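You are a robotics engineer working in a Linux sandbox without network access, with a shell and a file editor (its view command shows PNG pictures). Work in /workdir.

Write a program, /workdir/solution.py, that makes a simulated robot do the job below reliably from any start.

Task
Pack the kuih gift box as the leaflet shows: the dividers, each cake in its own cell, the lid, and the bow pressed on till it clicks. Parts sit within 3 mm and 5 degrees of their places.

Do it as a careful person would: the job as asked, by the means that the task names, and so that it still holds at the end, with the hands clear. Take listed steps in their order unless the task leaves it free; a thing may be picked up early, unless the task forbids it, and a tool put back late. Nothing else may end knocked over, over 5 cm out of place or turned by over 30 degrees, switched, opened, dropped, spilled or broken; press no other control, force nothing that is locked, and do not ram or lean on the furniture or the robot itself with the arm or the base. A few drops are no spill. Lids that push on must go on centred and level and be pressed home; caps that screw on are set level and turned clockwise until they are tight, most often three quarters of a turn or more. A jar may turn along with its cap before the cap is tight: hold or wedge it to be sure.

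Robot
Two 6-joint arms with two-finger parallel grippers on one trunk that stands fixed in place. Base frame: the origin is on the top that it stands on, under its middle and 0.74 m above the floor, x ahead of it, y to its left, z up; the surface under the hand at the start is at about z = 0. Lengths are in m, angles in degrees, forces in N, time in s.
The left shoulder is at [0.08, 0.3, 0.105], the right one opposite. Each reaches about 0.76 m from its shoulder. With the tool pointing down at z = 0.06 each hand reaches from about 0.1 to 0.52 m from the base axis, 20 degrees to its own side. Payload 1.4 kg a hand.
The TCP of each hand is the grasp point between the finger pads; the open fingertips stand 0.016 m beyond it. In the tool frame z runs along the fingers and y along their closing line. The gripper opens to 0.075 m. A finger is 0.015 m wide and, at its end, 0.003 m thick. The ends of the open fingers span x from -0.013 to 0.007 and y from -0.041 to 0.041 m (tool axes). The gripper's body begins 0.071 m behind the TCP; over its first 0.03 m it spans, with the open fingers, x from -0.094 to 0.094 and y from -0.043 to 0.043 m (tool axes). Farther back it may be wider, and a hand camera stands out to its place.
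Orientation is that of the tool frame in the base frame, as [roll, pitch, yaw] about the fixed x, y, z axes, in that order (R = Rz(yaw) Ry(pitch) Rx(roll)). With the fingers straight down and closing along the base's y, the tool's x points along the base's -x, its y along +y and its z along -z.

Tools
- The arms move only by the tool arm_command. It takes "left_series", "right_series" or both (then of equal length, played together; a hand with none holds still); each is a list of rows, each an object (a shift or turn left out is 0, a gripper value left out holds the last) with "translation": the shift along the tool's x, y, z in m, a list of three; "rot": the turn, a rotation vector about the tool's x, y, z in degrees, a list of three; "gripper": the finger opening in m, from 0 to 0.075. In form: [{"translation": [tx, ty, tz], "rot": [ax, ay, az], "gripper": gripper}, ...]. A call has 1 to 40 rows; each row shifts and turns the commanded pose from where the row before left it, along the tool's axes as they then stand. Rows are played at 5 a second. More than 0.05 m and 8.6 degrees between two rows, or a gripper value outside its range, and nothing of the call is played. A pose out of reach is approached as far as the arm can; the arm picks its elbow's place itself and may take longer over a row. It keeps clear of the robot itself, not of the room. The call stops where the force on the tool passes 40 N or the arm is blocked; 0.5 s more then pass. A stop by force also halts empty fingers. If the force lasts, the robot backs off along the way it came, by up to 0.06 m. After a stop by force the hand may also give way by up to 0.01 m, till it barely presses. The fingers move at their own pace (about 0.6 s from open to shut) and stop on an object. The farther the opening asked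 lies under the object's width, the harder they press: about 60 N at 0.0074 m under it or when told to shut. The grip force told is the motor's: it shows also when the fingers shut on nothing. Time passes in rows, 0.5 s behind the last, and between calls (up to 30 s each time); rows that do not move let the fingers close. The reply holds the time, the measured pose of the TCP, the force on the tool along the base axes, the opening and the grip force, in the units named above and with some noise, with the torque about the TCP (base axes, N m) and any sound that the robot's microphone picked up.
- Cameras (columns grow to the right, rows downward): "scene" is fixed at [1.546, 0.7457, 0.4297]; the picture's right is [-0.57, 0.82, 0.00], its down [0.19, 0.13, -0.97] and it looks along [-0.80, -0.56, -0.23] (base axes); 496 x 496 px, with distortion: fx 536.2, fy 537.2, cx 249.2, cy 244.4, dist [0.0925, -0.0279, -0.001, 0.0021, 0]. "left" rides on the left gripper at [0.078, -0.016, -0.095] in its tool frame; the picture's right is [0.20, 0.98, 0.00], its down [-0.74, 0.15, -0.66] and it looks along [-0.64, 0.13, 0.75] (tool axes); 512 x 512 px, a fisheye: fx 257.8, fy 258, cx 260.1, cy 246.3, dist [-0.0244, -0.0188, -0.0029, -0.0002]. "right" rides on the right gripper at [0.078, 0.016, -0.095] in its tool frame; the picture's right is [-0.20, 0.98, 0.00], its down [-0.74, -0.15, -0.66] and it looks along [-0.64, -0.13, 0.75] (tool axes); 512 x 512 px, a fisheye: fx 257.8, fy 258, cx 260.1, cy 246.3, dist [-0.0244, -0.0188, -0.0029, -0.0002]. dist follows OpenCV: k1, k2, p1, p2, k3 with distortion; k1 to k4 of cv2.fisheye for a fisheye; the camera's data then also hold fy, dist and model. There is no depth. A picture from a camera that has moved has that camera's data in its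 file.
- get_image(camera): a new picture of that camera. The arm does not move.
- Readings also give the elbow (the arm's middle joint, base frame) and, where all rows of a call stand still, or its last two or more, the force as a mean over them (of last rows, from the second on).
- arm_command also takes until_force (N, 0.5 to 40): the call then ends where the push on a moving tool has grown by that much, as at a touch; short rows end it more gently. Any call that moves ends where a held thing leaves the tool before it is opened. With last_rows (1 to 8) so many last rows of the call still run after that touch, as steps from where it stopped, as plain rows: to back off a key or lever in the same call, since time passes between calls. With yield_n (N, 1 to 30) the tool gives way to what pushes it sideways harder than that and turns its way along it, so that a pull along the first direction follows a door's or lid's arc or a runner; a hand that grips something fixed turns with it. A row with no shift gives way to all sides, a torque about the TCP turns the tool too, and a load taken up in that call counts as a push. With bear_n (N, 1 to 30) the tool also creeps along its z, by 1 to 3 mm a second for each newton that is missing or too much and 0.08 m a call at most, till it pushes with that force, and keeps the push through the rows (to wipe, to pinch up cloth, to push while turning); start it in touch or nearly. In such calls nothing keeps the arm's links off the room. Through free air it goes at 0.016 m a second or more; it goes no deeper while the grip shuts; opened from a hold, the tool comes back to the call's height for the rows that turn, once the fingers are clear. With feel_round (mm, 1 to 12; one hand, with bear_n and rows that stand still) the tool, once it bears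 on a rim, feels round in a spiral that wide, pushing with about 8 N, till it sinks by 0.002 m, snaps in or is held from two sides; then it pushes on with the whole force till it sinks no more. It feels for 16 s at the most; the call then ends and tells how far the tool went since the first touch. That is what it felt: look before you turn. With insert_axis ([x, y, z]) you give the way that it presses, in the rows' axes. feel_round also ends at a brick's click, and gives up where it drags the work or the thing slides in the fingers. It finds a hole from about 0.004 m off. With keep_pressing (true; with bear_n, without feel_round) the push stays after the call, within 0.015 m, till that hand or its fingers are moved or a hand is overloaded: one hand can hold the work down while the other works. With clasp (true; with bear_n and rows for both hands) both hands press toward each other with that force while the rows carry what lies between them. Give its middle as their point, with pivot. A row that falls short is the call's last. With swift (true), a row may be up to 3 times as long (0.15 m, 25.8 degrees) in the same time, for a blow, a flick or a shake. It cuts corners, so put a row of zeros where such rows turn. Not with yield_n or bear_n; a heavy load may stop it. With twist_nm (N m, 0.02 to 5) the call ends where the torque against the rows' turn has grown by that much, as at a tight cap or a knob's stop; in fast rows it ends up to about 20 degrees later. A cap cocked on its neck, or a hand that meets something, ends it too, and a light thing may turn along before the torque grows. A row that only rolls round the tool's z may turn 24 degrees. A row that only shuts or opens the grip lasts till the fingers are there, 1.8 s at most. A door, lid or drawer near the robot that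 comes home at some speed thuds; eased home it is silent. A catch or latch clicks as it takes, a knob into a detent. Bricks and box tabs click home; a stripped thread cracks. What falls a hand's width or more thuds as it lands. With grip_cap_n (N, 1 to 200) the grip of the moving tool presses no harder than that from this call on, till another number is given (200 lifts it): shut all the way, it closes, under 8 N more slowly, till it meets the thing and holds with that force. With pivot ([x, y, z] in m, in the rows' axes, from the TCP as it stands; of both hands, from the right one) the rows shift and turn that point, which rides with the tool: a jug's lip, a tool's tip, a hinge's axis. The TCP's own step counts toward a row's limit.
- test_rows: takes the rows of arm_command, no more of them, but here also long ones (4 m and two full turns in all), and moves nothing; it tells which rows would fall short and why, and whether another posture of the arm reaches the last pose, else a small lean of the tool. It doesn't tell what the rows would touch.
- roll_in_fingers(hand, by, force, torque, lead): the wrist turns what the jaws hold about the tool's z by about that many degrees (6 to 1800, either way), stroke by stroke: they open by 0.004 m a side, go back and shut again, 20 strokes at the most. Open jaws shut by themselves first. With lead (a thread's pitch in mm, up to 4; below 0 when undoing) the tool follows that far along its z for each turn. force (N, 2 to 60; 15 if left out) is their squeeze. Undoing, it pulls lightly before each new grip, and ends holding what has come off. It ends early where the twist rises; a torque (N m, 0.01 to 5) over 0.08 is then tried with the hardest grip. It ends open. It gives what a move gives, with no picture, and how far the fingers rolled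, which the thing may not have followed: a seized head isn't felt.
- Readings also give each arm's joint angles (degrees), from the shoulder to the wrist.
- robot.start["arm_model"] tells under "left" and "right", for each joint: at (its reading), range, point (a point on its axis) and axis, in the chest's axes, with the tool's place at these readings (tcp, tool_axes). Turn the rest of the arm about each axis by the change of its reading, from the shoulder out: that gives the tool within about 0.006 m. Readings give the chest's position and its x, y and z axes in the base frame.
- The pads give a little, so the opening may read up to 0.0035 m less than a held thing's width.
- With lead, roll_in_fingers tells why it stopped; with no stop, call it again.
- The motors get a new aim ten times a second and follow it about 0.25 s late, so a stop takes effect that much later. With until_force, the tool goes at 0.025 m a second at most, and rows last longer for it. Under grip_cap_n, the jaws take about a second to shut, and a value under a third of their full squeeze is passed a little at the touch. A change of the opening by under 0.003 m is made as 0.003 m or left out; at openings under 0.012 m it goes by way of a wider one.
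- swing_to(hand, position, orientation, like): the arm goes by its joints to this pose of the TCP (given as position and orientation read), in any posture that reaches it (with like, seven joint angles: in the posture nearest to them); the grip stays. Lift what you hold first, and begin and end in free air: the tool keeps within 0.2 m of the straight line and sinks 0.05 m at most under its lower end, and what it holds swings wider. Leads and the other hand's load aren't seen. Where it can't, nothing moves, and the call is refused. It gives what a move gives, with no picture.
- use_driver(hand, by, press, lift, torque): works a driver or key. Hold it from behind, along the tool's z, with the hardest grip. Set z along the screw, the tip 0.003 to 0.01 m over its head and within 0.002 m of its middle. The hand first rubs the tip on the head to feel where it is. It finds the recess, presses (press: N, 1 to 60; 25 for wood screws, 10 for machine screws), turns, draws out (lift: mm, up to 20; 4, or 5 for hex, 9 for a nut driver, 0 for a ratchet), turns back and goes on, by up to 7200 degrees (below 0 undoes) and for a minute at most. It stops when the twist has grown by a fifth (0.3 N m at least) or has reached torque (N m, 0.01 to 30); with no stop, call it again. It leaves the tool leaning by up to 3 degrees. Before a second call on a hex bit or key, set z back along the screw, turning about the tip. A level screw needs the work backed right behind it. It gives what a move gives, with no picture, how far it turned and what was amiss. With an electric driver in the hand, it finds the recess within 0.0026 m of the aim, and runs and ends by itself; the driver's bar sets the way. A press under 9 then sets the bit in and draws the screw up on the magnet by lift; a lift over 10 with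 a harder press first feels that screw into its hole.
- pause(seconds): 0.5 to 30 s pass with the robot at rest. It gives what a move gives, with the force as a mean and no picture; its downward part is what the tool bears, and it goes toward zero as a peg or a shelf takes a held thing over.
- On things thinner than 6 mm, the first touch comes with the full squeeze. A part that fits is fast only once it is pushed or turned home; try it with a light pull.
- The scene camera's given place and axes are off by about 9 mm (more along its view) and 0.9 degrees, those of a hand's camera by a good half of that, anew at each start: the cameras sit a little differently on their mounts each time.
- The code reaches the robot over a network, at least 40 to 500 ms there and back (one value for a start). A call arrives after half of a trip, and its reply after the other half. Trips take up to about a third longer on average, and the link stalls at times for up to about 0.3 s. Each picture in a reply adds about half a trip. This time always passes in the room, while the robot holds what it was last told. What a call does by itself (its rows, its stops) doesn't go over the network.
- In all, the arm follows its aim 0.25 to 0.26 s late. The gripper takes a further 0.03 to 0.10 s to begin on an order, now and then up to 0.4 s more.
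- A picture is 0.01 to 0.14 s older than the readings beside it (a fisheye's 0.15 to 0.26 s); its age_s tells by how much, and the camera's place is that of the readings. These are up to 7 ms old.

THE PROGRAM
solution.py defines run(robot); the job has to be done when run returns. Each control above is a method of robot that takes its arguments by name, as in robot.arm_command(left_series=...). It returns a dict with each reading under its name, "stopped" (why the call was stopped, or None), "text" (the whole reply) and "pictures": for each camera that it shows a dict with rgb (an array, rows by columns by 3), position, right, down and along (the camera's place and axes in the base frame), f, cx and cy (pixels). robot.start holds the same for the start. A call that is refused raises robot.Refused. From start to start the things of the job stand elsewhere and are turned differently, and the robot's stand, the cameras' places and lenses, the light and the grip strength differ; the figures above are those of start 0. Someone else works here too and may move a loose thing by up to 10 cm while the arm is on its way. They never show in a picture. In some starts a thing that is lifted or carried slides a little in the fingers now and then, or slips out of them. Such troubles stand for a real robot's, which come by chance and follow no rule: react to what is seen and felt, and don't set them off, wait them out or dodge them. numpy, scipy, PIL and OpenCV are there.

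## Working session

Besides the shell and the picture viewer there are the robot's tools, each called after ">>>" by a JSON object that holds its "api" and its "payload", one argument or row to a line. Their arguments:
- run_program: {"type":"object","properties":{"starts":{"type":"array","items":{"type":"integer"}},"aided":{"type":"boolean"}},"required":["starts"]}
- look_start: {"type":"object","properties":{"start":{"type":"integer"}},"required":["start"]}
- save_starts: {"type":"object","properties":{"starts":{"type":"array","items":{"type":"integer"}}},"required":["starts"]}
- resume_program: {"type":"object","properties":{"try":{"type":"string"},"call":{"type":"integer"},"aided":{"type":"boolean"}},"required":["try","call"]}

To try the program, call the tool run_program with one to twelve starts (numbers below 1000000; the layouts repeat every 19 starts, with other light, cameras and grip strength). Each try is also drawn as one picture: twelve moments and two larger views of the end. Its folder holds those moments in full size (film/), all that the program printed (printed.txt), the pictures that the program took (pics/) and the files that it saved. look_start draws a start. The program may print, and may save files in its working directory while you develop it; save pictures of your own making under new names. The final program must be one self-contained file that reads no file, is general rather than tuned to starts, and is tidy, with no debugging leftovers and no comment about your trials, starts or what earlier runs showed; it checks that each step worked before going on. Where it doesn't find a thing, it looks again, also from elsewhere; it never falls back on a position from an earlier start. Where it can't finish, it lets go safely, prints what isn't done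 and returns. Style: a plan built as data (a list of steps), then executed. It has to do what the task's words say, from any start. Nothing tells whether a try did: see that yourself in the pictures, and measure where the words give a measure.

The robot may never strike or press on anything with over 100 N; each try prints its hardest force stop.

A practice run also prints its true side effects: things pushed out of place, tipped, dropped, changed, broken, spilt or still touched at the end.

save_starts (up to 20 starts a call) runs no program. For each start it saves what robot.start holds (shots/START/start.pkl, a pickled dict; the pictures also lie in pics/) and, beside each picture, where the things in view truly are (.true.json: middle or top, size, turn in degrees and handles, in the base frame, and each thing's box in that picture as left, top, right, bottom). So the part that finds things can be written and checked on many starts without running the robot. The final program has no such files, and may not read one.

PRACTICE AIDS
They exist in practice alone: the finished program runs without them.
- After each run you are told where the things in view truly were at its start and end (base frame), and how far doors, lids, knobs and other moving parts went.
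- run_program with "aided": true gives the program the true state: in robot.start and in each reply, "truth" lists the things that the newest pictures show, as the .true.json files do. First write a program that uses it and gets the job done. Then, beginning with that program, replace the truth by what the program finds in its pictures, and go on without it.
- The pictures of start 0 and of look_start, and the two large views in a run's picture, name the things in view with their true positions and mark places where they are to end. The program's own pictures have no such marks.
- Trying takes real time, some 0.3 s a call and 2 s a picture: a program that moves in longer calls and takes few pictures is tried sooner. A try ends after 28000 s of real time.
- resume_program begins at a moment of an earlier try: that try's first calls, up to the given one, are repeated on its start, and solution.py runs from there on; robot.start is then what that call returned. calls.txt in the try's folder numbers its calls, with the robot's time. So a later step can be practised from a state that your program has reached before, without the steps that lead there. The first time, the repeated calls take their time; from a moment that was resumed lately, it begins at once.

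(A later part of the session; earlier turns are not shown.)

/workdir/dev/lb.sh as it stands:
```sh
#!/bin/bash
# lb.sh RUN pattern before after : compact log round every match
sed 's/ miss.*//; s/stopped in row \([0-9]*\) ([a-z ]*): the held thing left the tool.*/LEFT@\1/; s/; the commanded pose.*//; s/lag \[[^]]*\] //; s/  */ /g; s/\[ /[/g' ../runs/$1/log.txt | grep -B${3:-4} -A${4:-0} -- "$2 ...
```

```bash
cd /workdir/dev; cat src/f_arm.py; ./lb.sh 099_start155 "SETBACK the bow" 10 1 | cut -c1-200
```

```text
# ---------------------------------------------------------------- moving

class Setback(Exception):
    """A move or a check did not go as meant; the things in doubt are looked for and the step is tried afresh."""

    def __init__(self, what, *doubted):
        super().__init__(what)
        self.doubted = doubted


FRICTION = np.array([.14, .35, .13, .2, .22, .17]) * DEG     # how far each joint trails its command
STIFFNESS = 550                                              # of the arm in touch (N a metre)


class Arm(Eye):
    """One arm. Poses are true ones in the base frame, except aim: the commanded pose, as the robot reads it."""

    def __init__(self, robot, belief, side):
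        super().__init__(belief, side, robot.start)
        self.robot, self.aim, self.lead = robot, self.told(robot.start), np.zeros(6)
        self.held, self.reply, self.clicks, self.shunned = None, robot.start, 0, []
        self.camera_y = round(self.camera.local[1, 3] / MM)

    @property
    def q(self):
        return self.flange.q

    @property
    def pose(self):
        return self.tool.pose

    @property
    def force(self):
        return np.array(self.reply.get(self.side + '_mean force', self.reply[self.side + '_ft_force']))

    @property
    def squeeze(self):
        return self.reply[self.side + '_grip_force']

    def joints_for(self, poses):
        return self.flange.joints_for(poses)

    def strain(self, q):
        """How awkward each posture is: 0 at best, infinite where a joint is at its end or the reach runs out."""
        room = np.minimum(q - self.chain.low, self.chain.high - q) / DEG
        room[..., 2] = np.minimum(room[..., 2], (q[..., 2] / DEG - 10) / 2)
        dislike = sum(6 * np.exp(-(norm(q - shunned) / .25) ** 2) for shunned in self.shunned)
        return np.where(room.min(-1) > 1, (4 / (np.maximum(room, 1) + 3)).sum(-1) - .4 + dislike, np.inf)

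    def balls(self, q, opening=None):
        """Balls that fill the hand and the arm's links in each posture."""
        opening = self.opening if opening is None else opening
        hand = carry(self.flange.pose_at(q), hand_balls(round(opening / MM), self.camera_y))
        parts = np.array([0, .4, .7, 1, 1.2, 1.45, 1.7, 2, 2.5])
        links = np.maximum(1 - abs(parts[:, None] - np.arange(4)), 0) @ self.chain.links(q)
        radii = np.broadcast_to(np.array([50, 40, 40, 55, 65, 55, 45, 42, 42])[:, None] * MM, links.shape[:-1] + (1,))
        return np.concatenate([hand, np.concatenate([links, radii], -1)], -2)

    def send(self, poses, grip=None, **options):
        """Commands these poses, one a row; tells why the robot stopped short, if it did."""
        steps = untwist(inv(np.r_[[self.aim], poses[:-1]]) @ poses)
        rows = [dict(translation=step[:3].tolist(), rot=(step[3:] / DEG).tolist()) for step in steps]
        if grip is not None:
            rows[0]['gripper'] = float(np.clip(grip, 0, .075))
        for first in range(0, len(rows), 40):
            self.reply = self.robot.arm_command(**{self.side + '_series': rows[first:first + 40]}, **options)
            self.aim = poses[min(first + 40, len(rows)) - 1]
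            self.moved(self.chain.joints(self.told(self.reply)))
            self.opening = self.reply[self.side + '_width']
            self.clicks += any(sound in str(self.reply.get('heard')) for sound in ('snap', 'click'))
            balked = 'out of reach' in self.reply['text']
            if balked:
                self.shunned.append(self.chain.joints(poses[-1]))
            if self.reply['stopped'] or balked:
                self.aim, self.lead = self.told(self.reply), np.zeros(6)
                return self.reply['stopped'] or 'out of reach'

    def follow(self, path, stride, free=False, **options):
        """Moves through these postures by at most stride a row, leading each joint by its friction."""
        path = np.r_[[self.q], path]
        fine = np.concatenate([np.linspace(a, b, 12)[1:] for a, b in zip(path, path[1:])])
        start, leads = self.chain.joints(self.aim), [self.lead]
        for change in np.diff(fine, axis=0, prepend=path[:1]):
            leads.append(np.clip(leads[-1] + 3 * change, -FRICTION, FRICTION))
        fine = np.r_[[start], fine + leads[1:] + np.linspace(1, 0, len(fine))[:, None] * (start - self.q - self.lead)]
        poses = self.chain.tool(fine)
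        steps = untwist(inv(poses[:-1]) @ poses[1:])
        way = np.r_[0, np.cumsum(np.maximum(norm(steps[:, :3]) / stride,
                                            norm(steps[:, 3:]) / min(stride * 5, 7.5 * DEG)) + 1e-9)]
        marks = np.linspace(0, way[-1], int(way[-1]) + 2)[1:]
        if way[-1] > 2:
            marks = np.r_[marks[0] / 3, marks[:-1], marks[-1] - marks[0] / 3, marks[-1]]
        rows = np.stack([np.interp(marks, way, joint) for joint in fine.T], -1)
        rows = np.r_[rows, rows[-1:].repeat(2 * free, 0)]
        self.lead = leads[-1]
        stopped = self.send(self.chain.tool(rows), **options)
        if free and not stopped:
            self.aim = self.chain.tool(rows[-1] + .3 * (self.q + self.lead - rows[-1]))
        return stopped

    def line(self, *goals, stride=.01, loosely=False, **options):
        """Moves the tool straight to each of these poses in turn; loosely, only as nearly as the joints allow."""
        poses = [between(a, b, np.linspace(0, 1, 9)[1:]) for a, b in zip([self.pose, *goals], goals)]
        path = self.joints_for(np.concatenate(poses) @ inv(self.tool.local))
        if loosely:
            bent = path + np.maximum(7 * DEG - path[:, 2:3], 0) * [0, -.5, 1, -.5, 0, 0]
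            path = np.clip(bent, self.chain.low + DEG, self.chain.high - DEG)
        elif path[-1, 2] < 2 * DEG or (path[3:] < self.chain.low).any() or (path[3:] > self.chain.high).any():
            raise Setback('the way is out of reach')
        return self.follow(path, stride, **options)

    def miss(self, goal, lever=.04):
        """How far the tool is from a pose; height counts half, a turn as it shows at the end of the lever."""
        return np.hypot(norm((goal - self.pose)[:3, 3] * [1, 1, .5]), lever * apart(goal, self.pose)[1])

    def settle(self, goal, within=.8 * MM, lever=.04):
        """Brings the tool to rest closely at a pose in free air."""
        for _ in range(5):
            if self.miss(goal, lever) < within:
                return
            if self.line(goal, free=True) or (self.pose - goal)[2, 3] > 5 * MM and self.force[2] > 10:
                raise Setback('the hand met something')

    def press(self, force):
        """Leans straight down, harder and harder, till the tool bears this force or something clicks."""
        clicks = self.clicks
        for _ in range(16):
            depth = np.clip((force + 2 - self.force[2]) / STIFFNESS, 3 * MM, 8 * MM)
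            stopped = self.send((shift(z=-depth) @ self.aim)[None].repeat(3, 0))
            if stopped or self.clicks > clicks or self.force[2] > force:
                break
        self.send(between(self.aim, shift(z=-2 * MM) @ self.told(self.reply), [.25, .5, .75, 1]))
        return self.clicks > clicks

    def grip(self, opening, force=200):
        """Moves the fingers till they rest, pressing with no more than this force."""
        self.send(self.aim[None].repeat(2 if force > 8 else 5, 0), grip=opening, grip_cap_n=force)
        for _ in range(4):
            before = self.opening
            if abs(before - opening) < 1.6 * MM or self.squeeze > min(force, 40) * .7:
                break
            self.send(self.aim[None].repeat(2, 0))
            if abs(self.opening - before) < .4 * MM:
                break
 510 t868 r 5 p [266.9 166.8 96.2] F [5. 9.6 2.6] w44.0 g7.2 
look 144 right bow:77,96/196/3862/70 lid:80,91/1459/5318/134 inhand [8.8 0.1 26.8 174.6 -0. -43.7]
 512 t871 r 3 p [267.2 166. 91.7] F [2. 4.8 1.8] w44.3 g7.4 
 513 t872 r 3 p [267.2 166. 91.6] F [0.4 2.6 0.4] w44.3 g7.1 
 514 t873 r 3 p [267.2 166. 91.7] F [1.1 2.6 0.6] w44.3 g7.6 
 515 t874 r 3 p [267.4 165.9 91.8] F [1.1 4.1 1.2] w44.3 g7.3 
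 516 t875 r 3 p [267.8 165.4 91.5] F [2.4 6.1 1.7] w44.3 g7.6 
look 145 right bow:81,93/192/3921/71 lid:78,90/1464/5152/133 inhand [9. 0.1 26.7 174.6 -0. -43.7]
 518 t878 r 3 p [268.4 166.1 88.2] F [-0.6 -0.2 0.6] w44.3 g7.5 
 519 t880 r 6 p [269.3 167.7 82.8] F [1.6 1.9 2.8] w44.3 g8.1 
SETBACK the bow is caught on its way down
 520 t881 r 4 p [269.3 167.6 82.8] F [0.5 2. 3.4] w44.3 g7.2 
--
 543 t926 r 5 p [269. 165.8 95.1] F [-0.7 -1.6 -0.2] w43.7 g9.6 
look 152 right bow:76,100/188/3877/74 lid:77,90/1451/5713/135 inhand [9.7 -0. 26.8 -174.6 0. 43.8]
 545 t929 r 3 p [266.9 167.5 92.4] F [1.6 3. 0.5] w44.0 g8.1 
 546 t930 r 3 p [266.9 166.8 91.7] F [1.4 2.6 0.3] w44.0 g7.7 
 547 t931 r 3 p [267.7 166.3 90.5] F [1.6 4.6 1.3] w44.0 g8.1 
 548 t932 r 3 p [267.8 166.3 90.6] F [1.3 3.2 0. ] w44.0 g8.1 
 549 t934 r 3 p [267.8 166.3 90.7] F [0.6 1.7 0.3] w44.0 g7.6 
look 153 right bow:82,100/194/3956/70 lid:82,91/1450/5205/141 inhand [9.8 0. 26.6 174.6 -0. -43.8]
 551 t936 r 3 p [267.6 166.6 88.5] F [1.4 3. 1.2] w44.0 g8.2 
 552 t938 r 6 p [268.3 167. 83.7] F [-0.7 0. 0.6] w44.3 g6.2 
SETBACK the bow is caught on its way down
 553 t939 r 4 p [268.3 167. 83.6] F [-0.5 -0.4 1.2] w44.3 g5.2 
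```

>>> {"api": "run_program", "payload": {
  "starts": [159,160,161,162,163,164,165,166,167,168,169,170],
  "aided": true
}}

```text
start 159: the program ran to its end; ended at 841 s after 399 calls; force stops 0; side effects: none; picture: runs/100_start159/film.png
truly, at the start (base frame, m): gift box middle [0.341, 0.253, 0.019], turned -55.0 degrees; yellow divider middle [0.498, 0.481, 0.017], turned -157.0 degrees; yellow divider middle [0.51, 0.451, 0.017], turned -157.0 degrees; white divider middle [0.523, 0.422, 0.017], turned -157.0 degrees; white divider middle [0.535, 0.392, 0.017], turned -157.0 degrees; yellow tapioca cake middle [0.248, -0.094, 0.018], turned -162.0 degrees; pink layer cake middle [0.283, -0.008, 0.018], turned -155.0 degrees; blue rice cake middle [0.188, -0.12, 0.018], turned -159.0 degrees; green rice cake middle [0.309, -0.068, 0.018], turned -152.0 degrees; red bean cake middle [0.162, -0.06, 0.017], turned -156.0 degrees; green rice cake middle [0.335, -0.129, 0.018], turned -160.0 degrees; blue rice cake middle [0.214, -0.181, 0.018], turned -153.0 degrees; pink layer cake middle [0.222, -0.034, 0.018], turned -157.0 degrees; yellow tapioca cake middle [0.274, -0.155, 0.018], turned -161.0 degrees; clear lid middle [0.756, 0.37, 0.016], turned 139.0 degrees; ribbon bow middle [0.538, 0.072, 0.018], turned -31.0 degrees
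truly, at the end (base frame, m): gift box middle [0.342, 0.252, 0.019], turned -55.0 degrees; yellow divider middle [0.36, 0.227, 0.017], turned -145.0 degrees; yellow divider middle [0.325, 0.277, 0.017], turned -145.0 degrees; white divider middle [0.318, 0.234, 0.017], turned 125.0 degrees; white divider middle [0.367, 0.269, 0.017], turned 126.0 degrees; yellow tapioca cake middle [0.327, 0.168, 0.02], turned -145.0 degrees; pink layer cake middle [0.378, 0.204, 0.02], turned -144.0 degrees; blue rice cake middle [0.427, 0.238, 0.02], turned -54.0 degrees; green rice cake middle [0.292, 0.217, 0.02], turned -55.0 degrees; red bean cake middle [0.342, 0.252, 0.019], turned -87.0 degrees; green rice cake middle [0.391, 0.287, 0.02], turned -54.0 degrees; blue rice cake middle [0.258, 0.267, 0.02], turned -54.0 degrees; pink layer cake middle [0.307, 0.302, 0.02], turned -145.0 degrees; yellow tapioca cake middle [0.356, 0.337, 0.02], turned -55.0 degrees; clear lid middle [0.343, 0.251, 0.042], turned 125.0 degrees; ribbon bow middle [0.343, 0.251, 0.061], turned -11.0 degrees
ALL DONE
SCORE 15 parts, worst pc 2.2 mm, wd 1 deg | 0.5 0.5 1.1 0.5 1.0 1.0 2.2 0.0 1.0 1.0 0.0 1.0 0.0 1.4 1.4
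real 1046s cpu 88s looks 117 calls 398

start 160: the program ran to its end; ended at 807 s after 477 calls; force stops 0; side effects: none; picture: runs/100_start160/film.png
truly, at the start (base frame, m): gift box middle [0.319, 0.327, 0.019], turned -128.0 degrees; yellow divider middle [0.487, 0.551, 0.017], turned -147.0 degrees; yellow divider middle [0.504, 0.525, 0.017], turned -147.0 degrees; white divider middle [0.522, 0.498, 0.017], turned -147.0 degrees; white divider middle [0.539, 0.471, 0.017], turned -147.0 degrees; yellow tapioca cake middle [0.238, 0.041, 0.018], turned -146.0 degrees; pink layer cake middle [0.249, 0.134, 0.018], turned -139.0 degrees; blue rice cake middle [0.187, 0.0, 0.018], turned -143.0 degrees; green rice cake middle [0.29, 0.083, 0.018], turned -136.0 degrees; red bean cake middle [0.146, 0.052, 0.017], turned -140.0 degrees; green rice cake middle [0.331, 0.031, 0.018], turned -144.0 degrees; blue rice cake middle [0.228, -0.051, 0.018], turned -137.0 degrees; pink layer cake middle [0.197, 0.093, 0.018], turned -141.0 degrees; yellow tapioca cake middle [0.28, -0.01, 0.018], turned -145.0 degrees; clear lid middle [0.577, 0.257, 0.016], turned -51.0 degrees; ribbon bow middle [0.404, 0.173, 0.018], turned -172.0 degrees
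truly, at the end (base frame, m): gift box middle [0.321, 0.328, 0.019], turned -128.0 degrees; yellow divider middle [0.345, 0.31, 0.017], turned -128.0 degrees; yellow divider middle [0.297, 0.347, 0.017], turned -128.0 degrees; white divider middle [0.303, 0.304, 0.017], turned 142.0 degrees; white divider middle [0.34, 0.352, 0.017], turned 142.0 degrees; yellow tapioca cake middle [0.331, 0.243, 0.02], turned -128.0 degrees; pink layer cake middle [0.272, 0.366, 0.02], turned -128.0 degrees; blue rice cake middle [0.406, 0.339, 0.02], turned -128.0 degrees; green rice cake middle [0.283, 0.28, 0.02], turned -38.0 degrees; red bean cake middle [0.321, 0.329, 0.019], turned -55.0 degrees; green rice cake middle [0.357, 0.377, 0.02], turned -38.0 degrees; blue rice cake middle [0.234, 0.318, 0.02], turned -128.0 degrees; pink layer cake middle [0.368, 0.292, 0.02], turned -38.0 degrees; yellow tapioca cake middle [0.309, 0.414, 0.02], turned -38.0 degrees; clear lid middle [0.322, 0.329, 0.042], turned -38.0 degrees; ribbon bow middle [0.322, 0.329, 0.061], turned -148.0 degrees
Setback: the yellow divider is caught on its way down
Setback: the yellow divider is caught on its way down
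Setback: the yellow divider is caught on its way down
Setback: the yellow divider is caught on its way down
Setback: the yellow divider is caught on its way down
Setback: the yellow divider is caught on its way down
Setback: the pink cake is not where it was
ALL DONE
SCORE 15 parts, worst pc 1.9 mm, yd 0 deg | 0.8 0.2 0.8 0.2 0.8 1.5 1.0 1.9 0.8 1.5 0.4 1.8 1.0 1.4 1.4
real 1133s cpu 99s looks 140 calls 476

start 161: the program ran to its end; ended at 1484 s after 799 calls; force stops 0; side effects: none; picture: runs/100_start161/film.png
truly, at the start (base frame, m): gift box middle [0.559, 0.216, 0.019], turned 70.0 degrees; yellow divider middle [0.794, 0.191, 0.017], turned -176.0 degrees; yellow divider middle [0.796, 0.16, 0.017], turned -176.0 degrees; white divider middle [0.798, 0.128, 0.017], turned -176.0 degrees; white divider middle [0.8, 0.096, 0.017], turned -176.0 degrees; yellow tapioca cake middle [0.256, 0.047, 0.018], turned 158.0 degrees; pink layer cake middle [0.338, 0.09, 0.018], turned 165.0 degrees; blue rice cake middle [0.193, 0.066, 0.018], turned 161.0 degrees; green rice cake middle [0.319, 0.027, 0.018], turned 168.0 degrees; red bean cake middle [0.212, 0.129, 0.017], turned 164.0 degrees; green rice cake middle [0.3, -0.036, 0.018], turned 160.0 degrees; blue rice cake middle [0.173, 0.003, 0.018], turned 167.0 degrees; pink layer cake middle [0.275, 0.11, 0.018], turned 163.0 degrees; yellow tapioca cake middle [0.236, -0.016, 0.018], turned 159.0 degrees; clear lid middle [0.558, -0.036, 0.016], turned -88.0 degrees; ribbon bow middle [0.369, -0.192, 0.018], turned 148.0 degrees
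truly, at the end (base frame, m): gift box middle [0.38, 0.294, 0.019], turned 110.0 degrees; yellow divider middle [0.37, 0.322, 0.017], turned -160.0 degrees; yellow divider middle [0.391, 0.265, 0.017], turned -160.0 degrees; white divider middle [0.409, 0.303, 0.017], turned 110.0 degrees; white divider middle [0.352, 0.283, 0.017], turned 110.0 degrees; yellow tapioca cake middle [0.417, 0.372, 0.02], turned -160.0 degrees; pink layer cake middle [0.359, 0.351, 0.02], turned 110.0 degrees; blue rice cake middle [0.303, 0.331, 0.02], turned -160.0 degrees; green rice cake middle [0.436, 0.315, 0.02], turned -160.0 degrees; red bean cake middle [0.38, 0.294, 0.019], turned 177.0 degrees; green rice cake middle [0.323, 0.272, 0.02], turned -160.0 degrees; blue rice cake middle [0.458, 0.257, 0.02], turned -70.0 degrees; pink layer cake middle [0.401, 0.237, 0.02], turned 110.0 degrees; yellow tapioca cake middle [0.343, 0.214, 0.02], turned -160.0 degrees; clear lid middle [0.38, 0.292, 0.042], turned -70.0 degrees; ribbon bow middle [0.325, 0.303, 0.059], turned -179.0 degrees
Setback: the yellow divider does not sit right
Setback: the yellow divider does not sit right
Setback: the box is not seen
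Setback: the pink cake is not where it was
Setback: the bow is caught on its way down
Setback: the bow is caught on its way down
Setback: the bow is caught on its way down
Setback: the bow is caught on its way down
Setback: the bow is caught on its way down
Setback: the bow is caught on its way down
Setback: the bow is caught on its way down
Setback: the arm was stopped on its way
Setback: the bow is not seen
Setback: the bow is not seen
Setback: the bow is not seen
Setback: the bow is not seen
GAVE UP too many setbacks
SCORE 15 parts, worst rb 55.8 mm, rb 180 deg | 0.8 0.7 1.5 0.9 0.6 1.9 0.3 0.3 1.3 0.6 1.3 1.2 0.0 2.0 55.8
real 1873s cpu 153s looks 228 calls 798

start 162: the program ran to its end; ended at 1053 s after 583 calls; force stops 0; side effects: none; picture: runs/100_start162/film.png
truly, at the start (base frame, m): gift box middle [0.492, 0.149, 0.019], turned -22.0 degrees; yellow divider middle [0.764, 0.138, 0.017], turned -175.0 degrees; yellow divider middle [0.767, 0.106, 0.017], turned -175.0 degrees; white divider middle [0.77, 0.075, 0.017], turned -175.0 degrees; white divider middle [0.772, 0.043, 0.017], turned -175.0 degrees; yellow tapioca cake middle [0.206, 0.092, 0.018], turned 180.0 degrees; pink layer cake middle [0.267, 0.163, 0.018], turned -173.0 degrees; blue rice cake middle [0.14, 0.087, 0.018], turned -177.0 degrees; green rice cake middle [0.272, 0.097, 0.018], turned -170.0 degrees; red bean cake middle [0.135, 0.153, 0.017], turned -174.0 degrees; green rice cake middle [0.277, 0.032, 0.018], turned -178.0 degrees; blue rice cake middle [0.146, 0.021, 0.018], turned -171.0 degrees; pink layer cake middle [0.201, 0.158, 0.018], turned -175.0 degrees; yellow tapioca cake middle [0.212, 0.026, 0.018], turned -179.0 degrees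; clear lid middle [0.747, -0.099, 0.016], turned 89.0 degrees; ribbon bow middle [0.224, -0.241, 0.018], turned -65.0 degrees
truly, at the end (base frame, m): gift box middle [0.437, 0.092, 0.019], turned 9.0 degrees; yellow divider middle [0.407, 0.087, 0.017], turned -81.0 degrees; yellow divider middle [0.467, 0.096, 0.017], turned -81.0 degrees; white divider middle [0.442, 0.062, 0.017], turned -171.0 degrees; white divider middle [0.433, 0.122, 0.017], turned -171.0 degrees; yellow tapioca cake middle [0.367, 0.143, 0.02], turned -81.0 degrees; pink layer cake middle [0.498, 0.101, 0.02], turned -171.0 degrees; blue rice cake middle [0.487, 0.162, 0.02], turned -81.0 degrees; green rice cake middle [0.447, 0.033, 0.02], turned -171.0 degrees; red bean cake middle [0.437, 0.092, 0.019], turned 166.0 degrees; green rice cake middle [0.427, 0.152, 0.02], turned -171.0 degrees; blue rice cake middle [0.386, 0.021, 0.02], turned -81.0 degrees; pink layer cake middle [0.377, 0.082, 0.02], turned -81.0 degrees; yellow tapioca cake middle [0.507, 0.041, 0.02], turned -81.0 degrees; clear lid middle [0.438, 0.093, 0.042], turned 99.0 degrees; ribbon bow middle [0.438, 0.093, 0.061], turned 1.0 degrees
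Setback: the yellow divider does not sit right
Setback: the yellow divider is caught on its way down
Setback: the yellow divider is caught on its way down
Setback: the yellow divider is caught on its way down
Setback: the arm was stopped on its way
ALL DONE
SCORE 15 parts, worst cl 1.4 mm, yd 0 deg | 0.3 0.8 0.3 0.8 0.4 0.4 0.9 0.5 0.7 1.2 1.3 0.5 0.0 1.4 1.4
real 1448s cpu 196s looks 164 calls 582

start 163: the program ran to its end; ended at 1067 s after 570 calls; force stops 0; side effects: none; picture: runs/100_start163/film.png
truly, at the start (base frame, m): gift box middle [0.541, -0.002, 0.019], turned -93.0 degrees; yellow divider middle [0.792, 0.099, 0.017], turned 170.0 degrees; yellow divider middle [0.787, 0.067, 0.017], turned 170.0 degrees; white divider middle [0.782, 0.036, 0.017], turned 170.0 degrees; white divider middle [0.776, 0.004, 0.017], turned 170.0 degrees; yellow tapioca cake middle [0.268, 0.056, 0.018], turned 158.0 degrees; pink layer cake middle [0.351, 0.1, 0.018], turned 165.0 degrees; blue rice cake middle [0.205, 0.075, 0.018], turned 161.0 degrees; green rice cake middle [0.331, 0.036, 0.018], turned 168.0 degrees; red bean cake middle [0.225, 0.138, 0.017], turned 164.0 degrees; green rice cake middle [0.312, -0.027, 0.018], turned 160.0 degrees; blue rice cake middle [0.186, 0.012, 0.018], turned 167.0 degrees; pink layer cake middle [0.288, 0.119, 0.018], turned 163.0 degrees; yellow tapioca cake middle [0.249, -0.007, 0.018], turned 159.0 degrees; clear lid middle [0.807, -0.17, 0.016], turned -173.0 degrees; ribbon bow middle [0.242, -0.157, 0.018], turned -56.0 degrees
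truly, at the end (base frame, m): gift box middle [0.512, 0.06, 0.019], turned -106.0 degrees; yellow divider middle [0.52, 0.089, 0.017], turned 164.0 degrees; yellow divider middle [0.504, 0.031, 0.017], turned 164.0 degrees; white divider middle [0.483, 0.068, 0.017], turned 74.0 degrees; white divider middle [0.542, 0.051, 0.017], turned 74.0 degrees; yellow tapioca cake middle [0.436, 0.018, 0.02], turned 164.0 degrees; pink layer cake middle [0.529, 0.119, 0.02], turned 164.0 degrees; blue rice cake middle [0.471, 0.135, 0.02], turned 164.0 degrees; green rice cake middle [0.454, 0.077, 0.02], turned 74.0 degrees; red bean cake middle [0.512, 0.061, 0.019], turned -131.0 degrees; green rice cake middle [0.57, 0.044, 0.02], turned 164.0 degrees; blue rice cake middle [0.554, -0.016, 0.02], turned -106.0 degrees; pink layer cake middle [0.495, 0.001, 0.02], turned 164.0 degrees; yellow tapioca cake middle [0.587, 0.102, 0.02], turned 164.0 degrees; clear lid middle [0.513, 0.06, 0.042], turned -106.0 degrees; ribbon bow middle [0.513, 0.06, 0.061], turned -21.0 degrees
Setback: the yellow divider is caught on its way down
Setback: the hand met something
Setback: the green cake does not sit right
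Setback: the blue cake does not sit right
ALL DONE
SCORE 15 parts, worst gc 1.0 mm, yd 0 deg | 0.5 0.5 0.5 0.9 0.6 0.5 0.4 0.4 0.9 0.6 0.7 1.0 1.0 1.0 1.0
real 1375s cpu 149s looks 156 calls 569

start 164: the program ran to its end; ended at 1077 s after 555 calls; force stops 0; side effects: none; picture: runs/100_start164/film.png
truly, at the start (base frame, m): gift box middle [0.525, 0.142, 0.019], turned 0.0 degrees; yellow divider middle [0.753, 0.171, 0.017], turned 177.0 degrees; yellow divider middle [0.751, 0.139, 0.017], turned 177.0 degrees; white divider middle [0.75, 0.107, 0.017], turned 177.0 degrees; white divider middle [0.748, 0.075, 0.017], turned 177.0 degrees; yellow tapioca cake middle [0.271, 0.001, 0.018], turned 167.0 degrees; pink layer cake middle [0.346, 0.056, 0.018], turned 174.0 degrees; blue rice cake middle [0.206, 0.01, 0.018], turned 170.0 degrees; green rice cake middle [0.337, -0.009, 0.018], turned 177.0 degrees; red bean cake middle [0.216, 0.076, 0.017], turned 173.0 degrees; green rice cake middle [0.327, -0.074, 0.018], turned 169.0 degrees; blue rice cake middle [0.196, -0.055, 0.018], turned 176.0 degrees; pink layer cake middle [0.281, 0.066, 0.018], turned 172.0 degrees; yellow tapioca cake middle [0.262, -0.065, 0.018], turned 168.0 degrees; clear lid middle [0.715, -0.147, 0.016], turned -73.0 degrees; ribbon bow middle [0.375, -0.218, 0.018], turned -71.0 degrees
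truly, at the end (base frame, m): gift box middle [0.328, 0.249, 0.019], turned 14.0 degrees; yellow divider middle [0.32, 0.279, 0.017], turned -166.0 degrees; yellow divider middle [0.335, 0.22, 0.017], turned -166.0 degrees; white divider middle [0.357, 0.256, 0.017], turned 105.0 degrees; white divider middle [0.298, 0.241, 0.017], turned 105.0 degrees; yellow tapioca cake middle [0.284, 0.175, 0.02], turned -166.0 degrees; pink layer cake middle [0.312, 0.309, 0.02], turned 104.0 degrees; blue rice cake middle [0.401, 0.205, 0.02], turned -76.0 degrees; green rice cake middle [0.269, 0.234, 0.02], turned -166.0 degrees; red bean cake middle [0.327, 0.249, 0.019], turned -164.0 degrees; green rice cake middle [0.386, 0.264, 0.02], turned -166.0 degrees; blue rice cake middle [0.254, 0.292, 0.02], turned -75.0 degrees; pink layer cake middle [0.342, 0.191, 0.02], turned 104.0 degrees; yellow tapioca cake middle [0.37, 0.322, 0.02], turned -76.0 degrees; clear lid middle [0.329, 0.25, 0.042], turned 14.0 degrees; ribbon bow middle [0.329, 0.25, 0.061], turned -31.0 degrees
Setback: the hand met something
Setback: there is no way to take the pink cake to its place
Setback: there is no way to take the pink cake to its place
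Setback: there is no way to take the pink cake to its place
Setback: there is no way to take the pink cake to its place
Setback: there is no way to take the pink cake to its place
ALL DONE
SCORE 15 parts, worst yc 2.6 mm, wd 1 deg | 0.7 0.7 0.7 0.7 0.4 2.6 1.5 1.4 1.0 1.4 0.3 1.2 1.0 1.4 1.4
real 1415s cpu 154s looks 151 calls 554

start 165: the program ran to its end; ended at 865 s after 495 calls; force stops 0; side effects: none; picture: runs/100_start165/film.png
truly, at the start (base frame, m): gift box middle [0.491, 0.072, 0.019], turned -87.0 degrees; yellow divider middle [0.772, 0.148, 0.017], turned 158.0 degrees; yellow divider middle [0.76, 0.118, 0.017], turned 158.0 degrees; white divider middle [0.748, 0.088, 0.017], turned 158.0 degrees; white divider middle [0.736, 0.059, 0.017], turned 158.0 degrees; yellow tapioca cake middle [0.216, 0.031, 0.018], turned -175.0 degrees; pink layer cake middle [0.27, 0.108, 0.018], turned -168.0 degrees; blue rice cake middle [0.151, 0.02, 0.018], turned -172.0 degrees; green rice cake middle [0.281, 0.043, 0.018], turned -165.0 degrees; red bean cake middle [0.14, 0.085, 0.017], turned -169.0 degrees; green rice cake middle [0.292, -0.022, 0.018], turned -173.0 degrees; blue rice cake middle [0.162, -0.045, 0.018], turned -166.0 degrees; pink layer cake middle [0.205, 0.096, 0.018], turned -170.0 degrees; yellow tapioca cake middle [0.227, -0.034, 0.018], turned -174.0 degrees; clear lid middle [0.763, -0.252, 0.016], turned -174.0 degrees; ribbon bow middle [0.46, -0.148, 0.018], turned -77.0 degrees
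truly, at the end (base frame, m): gift box middle [0.447, 0.14, 0.019], turned -70.0 degrees; yellow divider middle [0.437, 0.168, 0.017], turned -160.0 degrees; yellow divider middle [0.458, 0.111, 0.017], turned -160.0 degrees; white divider middle [0.476, 0.15, 0.017], turned 110.0 degrees; white divider middle [0.419, 0.129, 0.017], turned 110.0 degrees; yellow tapioca cake middle [0.41, 0.063, 0.02], turned -160.0 degrees; pink layer cake middle [0.468, 0.083, 0.02], turned -160.0 degrees; blue rice cake middle [0.368, 0.177, 0.02], turned -70.0 degrees; green rice cake middle [0.39, 0.119, 0.02], turned -70.0 degrees; red bean cake middle [0.446, 0.14, 0.019], turned -126.0 degrees; green rice cake middle [0.505, 0.16, 0.02], turned -70.0 degrees; blue rice cake middle [0.525, 0.102, 0.02], turned -70.0 degrees; pink layer cake middle [0.425, 0.197, 0.02], turned -160.0 degrees; yellow tapioca cake middle [0.483, 0.217, 0.02], turned -70.0 degrees; clear lid middle [0.447, 0.138, 0.042], turned -160.0 degrees; ribbon bow middle [0.447, 0.138, 0.061], turned -56.0 degrees
ALL DONE
SCORE 15 parts, worst cl 2.0 mm, yd 0 deg | 0.8 0.7 0.5 0.9 1.3 1.3 0.3 1.2 1.0 1.6 0.3 1.1 1.0 2.0 2.0
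real 1145s cpu 134s looks 136 calls 494

start 166: the program ran to its end; ended at 929 s after 469 calls; force stops 0; side effects: none; picture: runs/100_start166/film.png
truly, at the start (base frame, m): gift box middle [0.477, 0.005, 0.019], turned -86.0 degrees; yellow divider middle [0.68, 0.188, 0.017], turned -170.0 degrees; yellow divider middle [0.685, 0.156, 0.017], turned -170.0 degrees; white divider middle [0.691, 0.125, 0.017], turned -170.0 degrees; white divider middle [0.696, 0.093, 0.017], turned -170.0 degrees; yellow tapioca cake middle [0.227, -0.036, 0.018], turned 170.0 degrees; pink layer cake middle [0.298, 0.024, 0.018], turned 177.0 degrees; blue rice cake middle [0.161, -0.03, 0.018], turned 173.0 degrees; green rice cake middle [0.292, -0.042, 0.018], turned 180.0 degrees; red bean cake middle [0.167, 0.036, 0.017], turned 176.0 degrees; green rice cake middle [0.287, -0.108, 0.018], turned 172.0 degrees; blue rice cake middle [0.155, -0.096, 0.018], turned 179.0 degrees; pink layer cake middle [0.233, 0.03, 0.018], turned 175.0 degrees; yellow tapioca cake middle [0.221, -0.102, 0.018], turned 171.0 degrees; clear lid middle [0.803, -0.099, 0.016], turned -169.0 degrees; ribbon bow middle [0.376, -0.211, 0.018], turned 115.0 degrees
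truly, at the end (base frame, m): gift box middle [0.467, 0.179, 0.019], turned -72.0 degrees; yellow divider middle [0.496, 0.188, 0.017], turned 108.0 degrees; yellow divider middle [0.438, 0.169, 0.017], turned 108.0 degrees; white divider middle [0.458, 0.208, 0.017], turned -162.0 degrees; white divider middle [0.477, 0.15, 0.017], turned -163.0 degrees; yellow tapioca cake middle [0.543, 0.14, 0.02], turned -72.0 degrees; pink layer cake middle [0.524, 0.198, 0.02], turned -72.0 degrees; blue rice cake middle [0.506, 0.256, 0.02], turned -72.0 degrees; green rice cake middle [0.485, 0.122, 0.02], turned -162.0 degrees; red bean cake middle [0.467, 0.179, 0.019], turned -139.0 degrees; green rice cake middle [0.447, 0.238, 0.02], turned -162.0 degrees; blue rice cake middle [0.428, 0.101, 0.02], turned 108.0 degrees; pink layer cake middle [0.408, 0.16, 0.02], turned -72.0 degrees; yellow tapioca cake middle [0.389, 0.218, 0.02], turned -72.0 degrees; clear lid middle [0.468, 0.179, 0.042], turned -162.0 degrees; ribbon bow middle [0.468, 0.179, 0.061], turned 166.0 degrees
RESURVEY [np.float64(0.87), np.float64(0.61)] [ 2.7 -1.1  1.8] [ 3.7 -0.  -0.6]
Setback: the pink cake does not sit right
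ALL DONE
SCORE 15 parts, worst gc 1.5 mm, wd 1 deg | 0.4 0.6 0.4 0.6 0.9 1.1 1.0 1.0 0.2 1.1 1.3 1.5 0.0 1.0 1.0
real 1192s cpu 128s looks 141 calls 468

start 167: the program did not end by itself; ended at 598 s after 313 calls; force stops 0; side effects: none; picture: runs/100_start167/film.png
truly, at the start (base frame, m): gift box middle [0.526, 0.06, 0.019], turned 4.0 degrees; yellow divider middle [0.797, 0.199, 0.017], turned 141.0 degrees; yellow divider middle [0.777, 0.174, 0.017], turned 141.0 degrees; white divider middle [0.757, 0.149, 0.017], turned 141.0 degrees; white divider middle [0.736, 0.124, 0.017], turned 141.0 degrees; yellow tapioca cake middle [0.243, 0.053, 0.018], turned 142.0 degrees; pink layer cake middle [0.334, 0.073, 0.018], turned 149.0 degrees; blue rice cake middle [0.187, 0.089, 0.018], turned 145.0 degrees; green rice cake middle [0.298, 0.017, 0.018], turned 152.0 degrees; red bean cake middle [0.223, 0.144, 0.017], turned 148.0 degrees; green rice cake middle [0.263, -0.038, 0.018], turned 144.0 degrees; blue rice cake middle [0.152, 0.033, 0.018], turned 151.0 degrees; pink layer cake middle [0.278, 0.109, 0.018], turned 147.0 degrees; yellow tapioca cake middle [0.207, -0.003, 0.018], turned 143.0 degrees; clear lid middle [0.73, -0.203, 0.016], turned -21.0 degrees; ribbon bow middle [0.398, -0.215, 0.018], turned -54.0 degrees
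truly, at the end (base frame, m): gift box middle [0.485, -0.018, 0.019], turned -23.0 degrees; yellow divider middle [0.457, -0.006, 0.017], turned 67.0 degrees; yellow divider middle [0.513, -0.03, 0.017], turned 67.0 degrees; white divider middle [0.497, 0.01, 0.017], turned 157.0 degrees; white divider middle [0.473, -0.046, 0.017], turned 157.0 degrees; yellow tapioca cake middle [0.243, 0.053, 0.018], turned 142.0 degrees; pink layer cake middle [0.541, -0.042, 0.02], turned 157.0 degrees; blue rice cake middle [0.565, 0.015, 0.02], turned 157.0 degrees; green rice cake middle [0.298, 0.017, 0.018], turned 152.0 degrees; red bean cake middle [0.381, 0.014, 0.017], turned -119.0 degrees; green rice cake middle [0.263, -0.038, 0.018], turned 144.0 degrees; blue rice cake middle [0.152, 0.033, 0.018], turned 151.0 degrees; pink layer cake middle [0.278, 0.109, 0.018], turned 147.0 degrees; yellow tapioca cake middle [0.517, -0.096, 0.02], turned 157.0 degrees; clear lid middle [0.654, -0.176, 0.016], turned -18.0 degrees; ribbon bow middle [0.398, -0.215, 0.018], turned -54.0 degrees
Setback: the arm was stopped on its way
Setback: the arm was stopped on its way
Setback: the hand met something

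start 168: the program ran to its end; ended at 839 s after 417 calls; force stops 0; side effects: none; picture: runs/100_start168/film.png
truly, at the start (base frame, m): gift box middle [0.477, -0.059, 0.019], turned -121.0 degrees; yellow divider middle [0.169, -0.052, 0.017], turned -41.0 degrees; yellow divider middle [0.19, -0.028, 0.017], turned -41.0 degrees; white divider middle [0.211, -0.004, 0.017], turned -41.0 degrees; white divider middle [0.232, 0.02, 0.017], turned -41.0 degrees; yellow tapioca cake middle [0.541, -0.412, 0.018], turned -32.0 degrees; pink layer cake middle [0.452, -0.44, 0.018], turned -25.0 degrees; blue rice cake middle [0.599, -0.443, 0.018], turned -29.0 degrees; green rice cake middle [0.482, -0.382, 0.018], turned -22.0 degrees; red bean cake middle [0.569, -0.501, 0.017], turned -26.0 degrees; green rice cake middle [0.512, -0.323, 0.018], turned -30.0 degrees; blue rice cake middle [0.63, -0.384, 0.018], turned -23.0 degrees; pink layer cake middle [0.51, -0.471, 0.018], turned -27.0 degrees; yellow tapioca cake middle [0.571, -0.354, 0.018], turned -31.0 degrees; clear lid middle [0.326, 0.158, 0.016], turned 117.0 degrees; ribbon bow middle [0.328, -0.223, 0.018], turned -134.0 degrees
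truly, at the end (base frame, m): gift box middle [0.478, -0.059, 0.019], turned -121.0 degrees; yellow divider middle [0.463, -0.085, 0.017], turned 149.0 degrees; yellow divider middle [0.494, -0.032, 0.017], turned 150.0 degrees; white divider middle [0.452, -0.043, 0.017], turned -120.0 degrees; white divider middle [0.504, -0.074, 0.017], turned -121.0 degrees; yellow tapioca cake middle [0.394, -0.079, 0.02], turned 59.0 degrees; pink layer cake middle [0.446, -0.111, 0.02], turned 59.0 degrees; blue rice cake middle [0.499, -0.141, 0.02], turned 60.0 degrees; green rice cake middle [0.426, -0.028, 0.02], turned -30.0 degrees; red bean cake middle [0.477, -0.058, 0.019], turned 61.0 degrees; green rice cake middle [0.529, -0.089, 0.02], turned -30.0 degrees; blue rice cake middle [0.456, 0.024, 0.02], turned 60.0 degrees; pink layer cake middle [0.508, -0.006, 0.02], turned 59.0 degrees; yellow tapioca cake middle [0.561, -0.037, 0.02], turned 60.0 degrees; clear lid middle [0.478, -0.058, 0.042], turned 59.0 degrees; ribbon bow middle [0.478, -0.058, 0.061], turned -120.0 degrees
ALL DONE
SCORE 15 parts, worst gc 1.9 mm, yd 1 deg | 0.7 0.9 0.3 0.7 0.9 1.3 0.6 1.6 1.7 1.3 0.5 1.9 1.4 1.0 1.0
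real 1043s cpu 91s looks 126 calls 416

start 169: the program ran to its end; ended at 1249 s after 606 calls; force stops 0; side effects: none; picture: runs/100_start169/film.png
truly, at the start (base frame, m): gift box middle [0.481, 0.041, 0.019], turned 111.0 degrees; yellow divider middle [0.76, 0.198, 0.017], turned 151.0 degrees; yellow divider middle [0.744, 0.17, 0.017], turned 151.0 degrees; white divider middle [0.729, 0.142, 0.017], turned 151.0 degrees; white divider middle [0.713, 0.114, 0.017], turned 151.0 degrees; yellow tapioca cake middle [0.222, -0.092, 0.018], turned 173.0 degrees; pink layer cake middle [0.29, -0.028, 0.018], turned -180.0 degrees; blue rice cake middle [0.156, -0.09, 0.018], turned 176.0 degrees; green rice cake middle [0.288, -0.094, 0.018], turned -177.0 degrees; red bean cake middle [0.158, -0.024, 0.017], turned 179.0 degrees; green rice cake middle [0.286, -0.16, 0.018], turned 175.0 degrees; blue rice cake middle [0.154, -0.156, 0.018], turned -178.0 degrees; pink layer cake middle [0.224, -0.026, 0.018], turned 178.0 degrees; yellow tapioca cake middle [0.22, -0.158, 0.018], turned 174.0 degrees; clear lid middle [0.768, -0.083, 0.016], turned 175.0 degrees; ribbon bow middle [0.423, -0.171, 0.018], turned -74.0 degrees
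truly, at the end (base frame, m): gift box middle [0.447, 0.048, 0.019], turned 112.0 degrees; yellow divider middle [0.459, 0.02, 0.017], turned -158.0 degrees; yellow divider middle [0.436, 0.076, 0.017], turned -158.0 degrees; white divider middle [0.419, 0.036, 0.017], turned 112.0 degrees; white divider middle [0.476, 0.059, 0.017], turned 112.0 degrees; yellow tapioca cake middle [0.414, -0.031, 0.02], turned 112.0 degrees; pink layer cake middle [0.424, 0.105, 0.02], turned -158.0 degrees; blue rice cake middle [0.527, 0.015, 0.02], turned -158.0 degrees; green rice cake middle [0.503, 0.071, 0.02], turned -68.0 degrees; red bean cake middle [0.447, 0.048, 0.019], turned -133.0 degrees; green rice cake middle [0.392, 0.026, 0.02], turned -158.0 degrees; blue rice cake middle [0.367, 0.081, 0.02], turned -158.0 degrees; pink layer cake middle [0.471, -0.008, 0.02], turned -158.0 degrees; yellow tapioca cake middle [0.48, 0.128, 0.02], turned -68.0 degrees; clear lid middle [0.446, 0.048, 0.042], turned -158.0 degrees; ribbon bow middle [0.446, 0.048, 0.061], turned -59.0 degrees
Setback: the yellow divider is not seen
Setback: the hand was stopped
Setback: the green cake does not sit right
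Setback: the arm was stopped on its way
ALL DONE
SCORE 15 parts, worst gc 1.8 mm, yd 0 deg | 0.6 0.5 0.6 0.8 0.8 0.9 0.5 1.3 0.9 0.9 0.6 1.8 0.0 1.0 1.0
real 1680s cpu 269s looks 159 calls 605

start 170: the program ran to its end; ended at 890 s after 443 calls; force stops 0; side effects: none; picture: runs/100_start170/film.png
truly, at the start (base frame, m): gift box middle [0.323, 0.225, 0.019], turned -36.0 degrees; yellow divider middle [0.49, 0.395, 0.017], turned -148.0 degrees; yellow divider middle [0.507, 0.367, 0.017], turned -148.0 degrees; white divider middle [0.524, 0.34, 0.017], turned -148.0 degrees; white divider middle [0.54, 0.313, 0.017], turned -148.0 degrees; yellow tapioca cake middle [0.247, -0.076, 0.018], turned -136.0 degrees; pink layer cake middle [0.241, 0.017, 0.018], turned -129.0 degrees; blue rice cake middle [0.204, -0.126, 0.018], turned -133.0 degrees; green rice cake middle [0.291, -0.026, 0.018], turned -126.0 degrees; red bean cake middle [0.154, -0.082, 0.017], turned -130.0 degrees; green rice cake middle [0.341, -0.07, 0.018], turned -134.0 degrees; blue rice cake middle [0.254, -0.169, 0.018], turned -127.0 degrees; pink layer cake middle [0.198, -0.033, 0.018], turned -131.0 degrees; yellow tapioca cake middle [0.297, -0.12, 0.018], turned -135.0 degrees; clear lid middle [0.745, 0.211, 0.016], turned 37.0 degrees; ribbon bow middle [0.447, 0.097, 0.018], turned -18.0 degrees
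truly, at the end (base frame, m): gift box middle [0.324, 0.225, 0.019], turned -36.0 degrees; yellow divider middle [0.306, 0.201, 0.017], turned 144.0 degrees; yellow divider middle [0.342, 0.25, 0.017], turned 144.0 degrees; white divider middle [0.3, 0.244, 0.017], turned -126.0 degrees; white divider middle [0.349, 0.208, 0.017], turned -126.0 degrees; yellow tapioca cake middle [0.239, 0.213, 0.02], turned -36.0 degrees; pink layer cake middle [0.288, 0.177, 0.02], turned -36.0 degrees; blue rice cake middle [0.337, 0.14, 0.02], turned -126.0 degrees; green rice cake middle [0.274, 0.261, 0.02], turned -126.0 degrees; red bean cake middle [0.324, 0.225, 0.019], turned -51.0 degrees; green rice cake middle [0.373, 0.189, 0.02], turned -126.0 degrees; blue rice cake middle [0.31, 0.311, 0.02], turned -126.0 degrees; pink layer cake middle [0.36, 0.274, 0.02], turned 54.0 degrees; yellow tapioca cake middle [0.408, 0.239, 0.02], turned -126.0 degrees; clear lid middle [0.325, 0.226, 0.042], turned 54.0 degrees; ribbon bow middle [0.325, 0.226, 0.061], turned -2.0 degrees
Setback: the hand was stopped
Setback: the hand was stopped
Setback: the green cake is not seen
ALL DONE
SCORE 15 parts, worst yc 1.5 mm, yd 0 deg | 0.7 0.3 1.3 1.0 1.5 1.3 1.4 0.4 0.5 0.9 0.7 0.4 0.0 1.4 1.4
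real 1210s cpu 189s looks 129 calls 442
```

```bash
cd /workdir/dev; ls ../runs/100_start167 | grep -v '^L' | tr '\n' ' '; ls ../runs/100_start167 | grep '^L' | tail -2; cat ../runs/100_start167/printed.txt; tail -12 ../runs/100_start167/calls.txt | cut -c1-200; ls -la --time-style=full-iso ../runs/100_start167/ck_* | tail -3;  ls -la --time-style=full-iso ../runs/100_start167/L0[89]* | tail -5; free -m; df -h /workdir | tail -1
```

```text
calls.txt ck_0.pkl ck_1.pkl ck_10.pkl ck_11.pkl ck_12.pkl ck_13.pkl ck_2.pkl ck_3.pkl ck_4.pkl ck_5.pkl ck_6.pkl ck_7.pkl ck_8.pkl ck_9.pkl film film.png pics printed.txt solution.py L090.jpg
L091.jpg
Setback: the arm was stopped on its way
Setback: the arm was stopped on its way
Setback: the hand met something
302 571.6 s get_image
303 574.2 s arm_command
304 574.7 s get_image
305 576.8 s arm_command
306 578.3 s arm_command
307 580.8 s arm_command
308 584.8 s arm_command
309 585.3 s get_image
310 590.4 s arm_command
311 590.8 s get_image
312 596.8 s arm_command
313 597.3 s get_image
-rw-r--r-- 1 agent agent 336429 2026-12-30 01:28:15.102829577 +0000 ../runs/100_start167/ck_7.pkl
-rw-r--r-- 1 agent agent 337301 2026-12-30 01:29:08.928421579 +0000 ../runs/100_start167/ck_8.pkl
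-rw-r--r-- 1 agent agent 337652 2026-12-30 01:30:28.158824594 +0000 ../runs/100_start167/ck_9.pkl
-rw-r--r-- 1 agent agent 151497 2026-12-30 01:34:01.450832390 +0000 ../runs/100_start167/L087.jpg
-rw-r--r-- 1 agent agent 148836 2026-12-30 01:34:06.326832568 +0000 ../runs/100_start167/L088.jpg
-rw-r--r-- 1 agent agent 158222 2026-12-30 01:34:20.414833083 +0000 ../runs/100_start167/L089.jpg
-rw-r--r-- 1 agent agent 165215 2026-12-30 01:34:32.802833536 +0000 ../runs/100_start167/L090.jpg
-rw-r--r-- 1 agent agent 157523 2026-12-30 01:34:43.682833933 +0000 ../runs/100_start167/L091.jpg
               total        used        free      shared  buff/cache   available
Mem:            3984         404        3567          13         273        3580
Swap:              0           0           0
/dev/vda        252G   28G   54G  34% /
```

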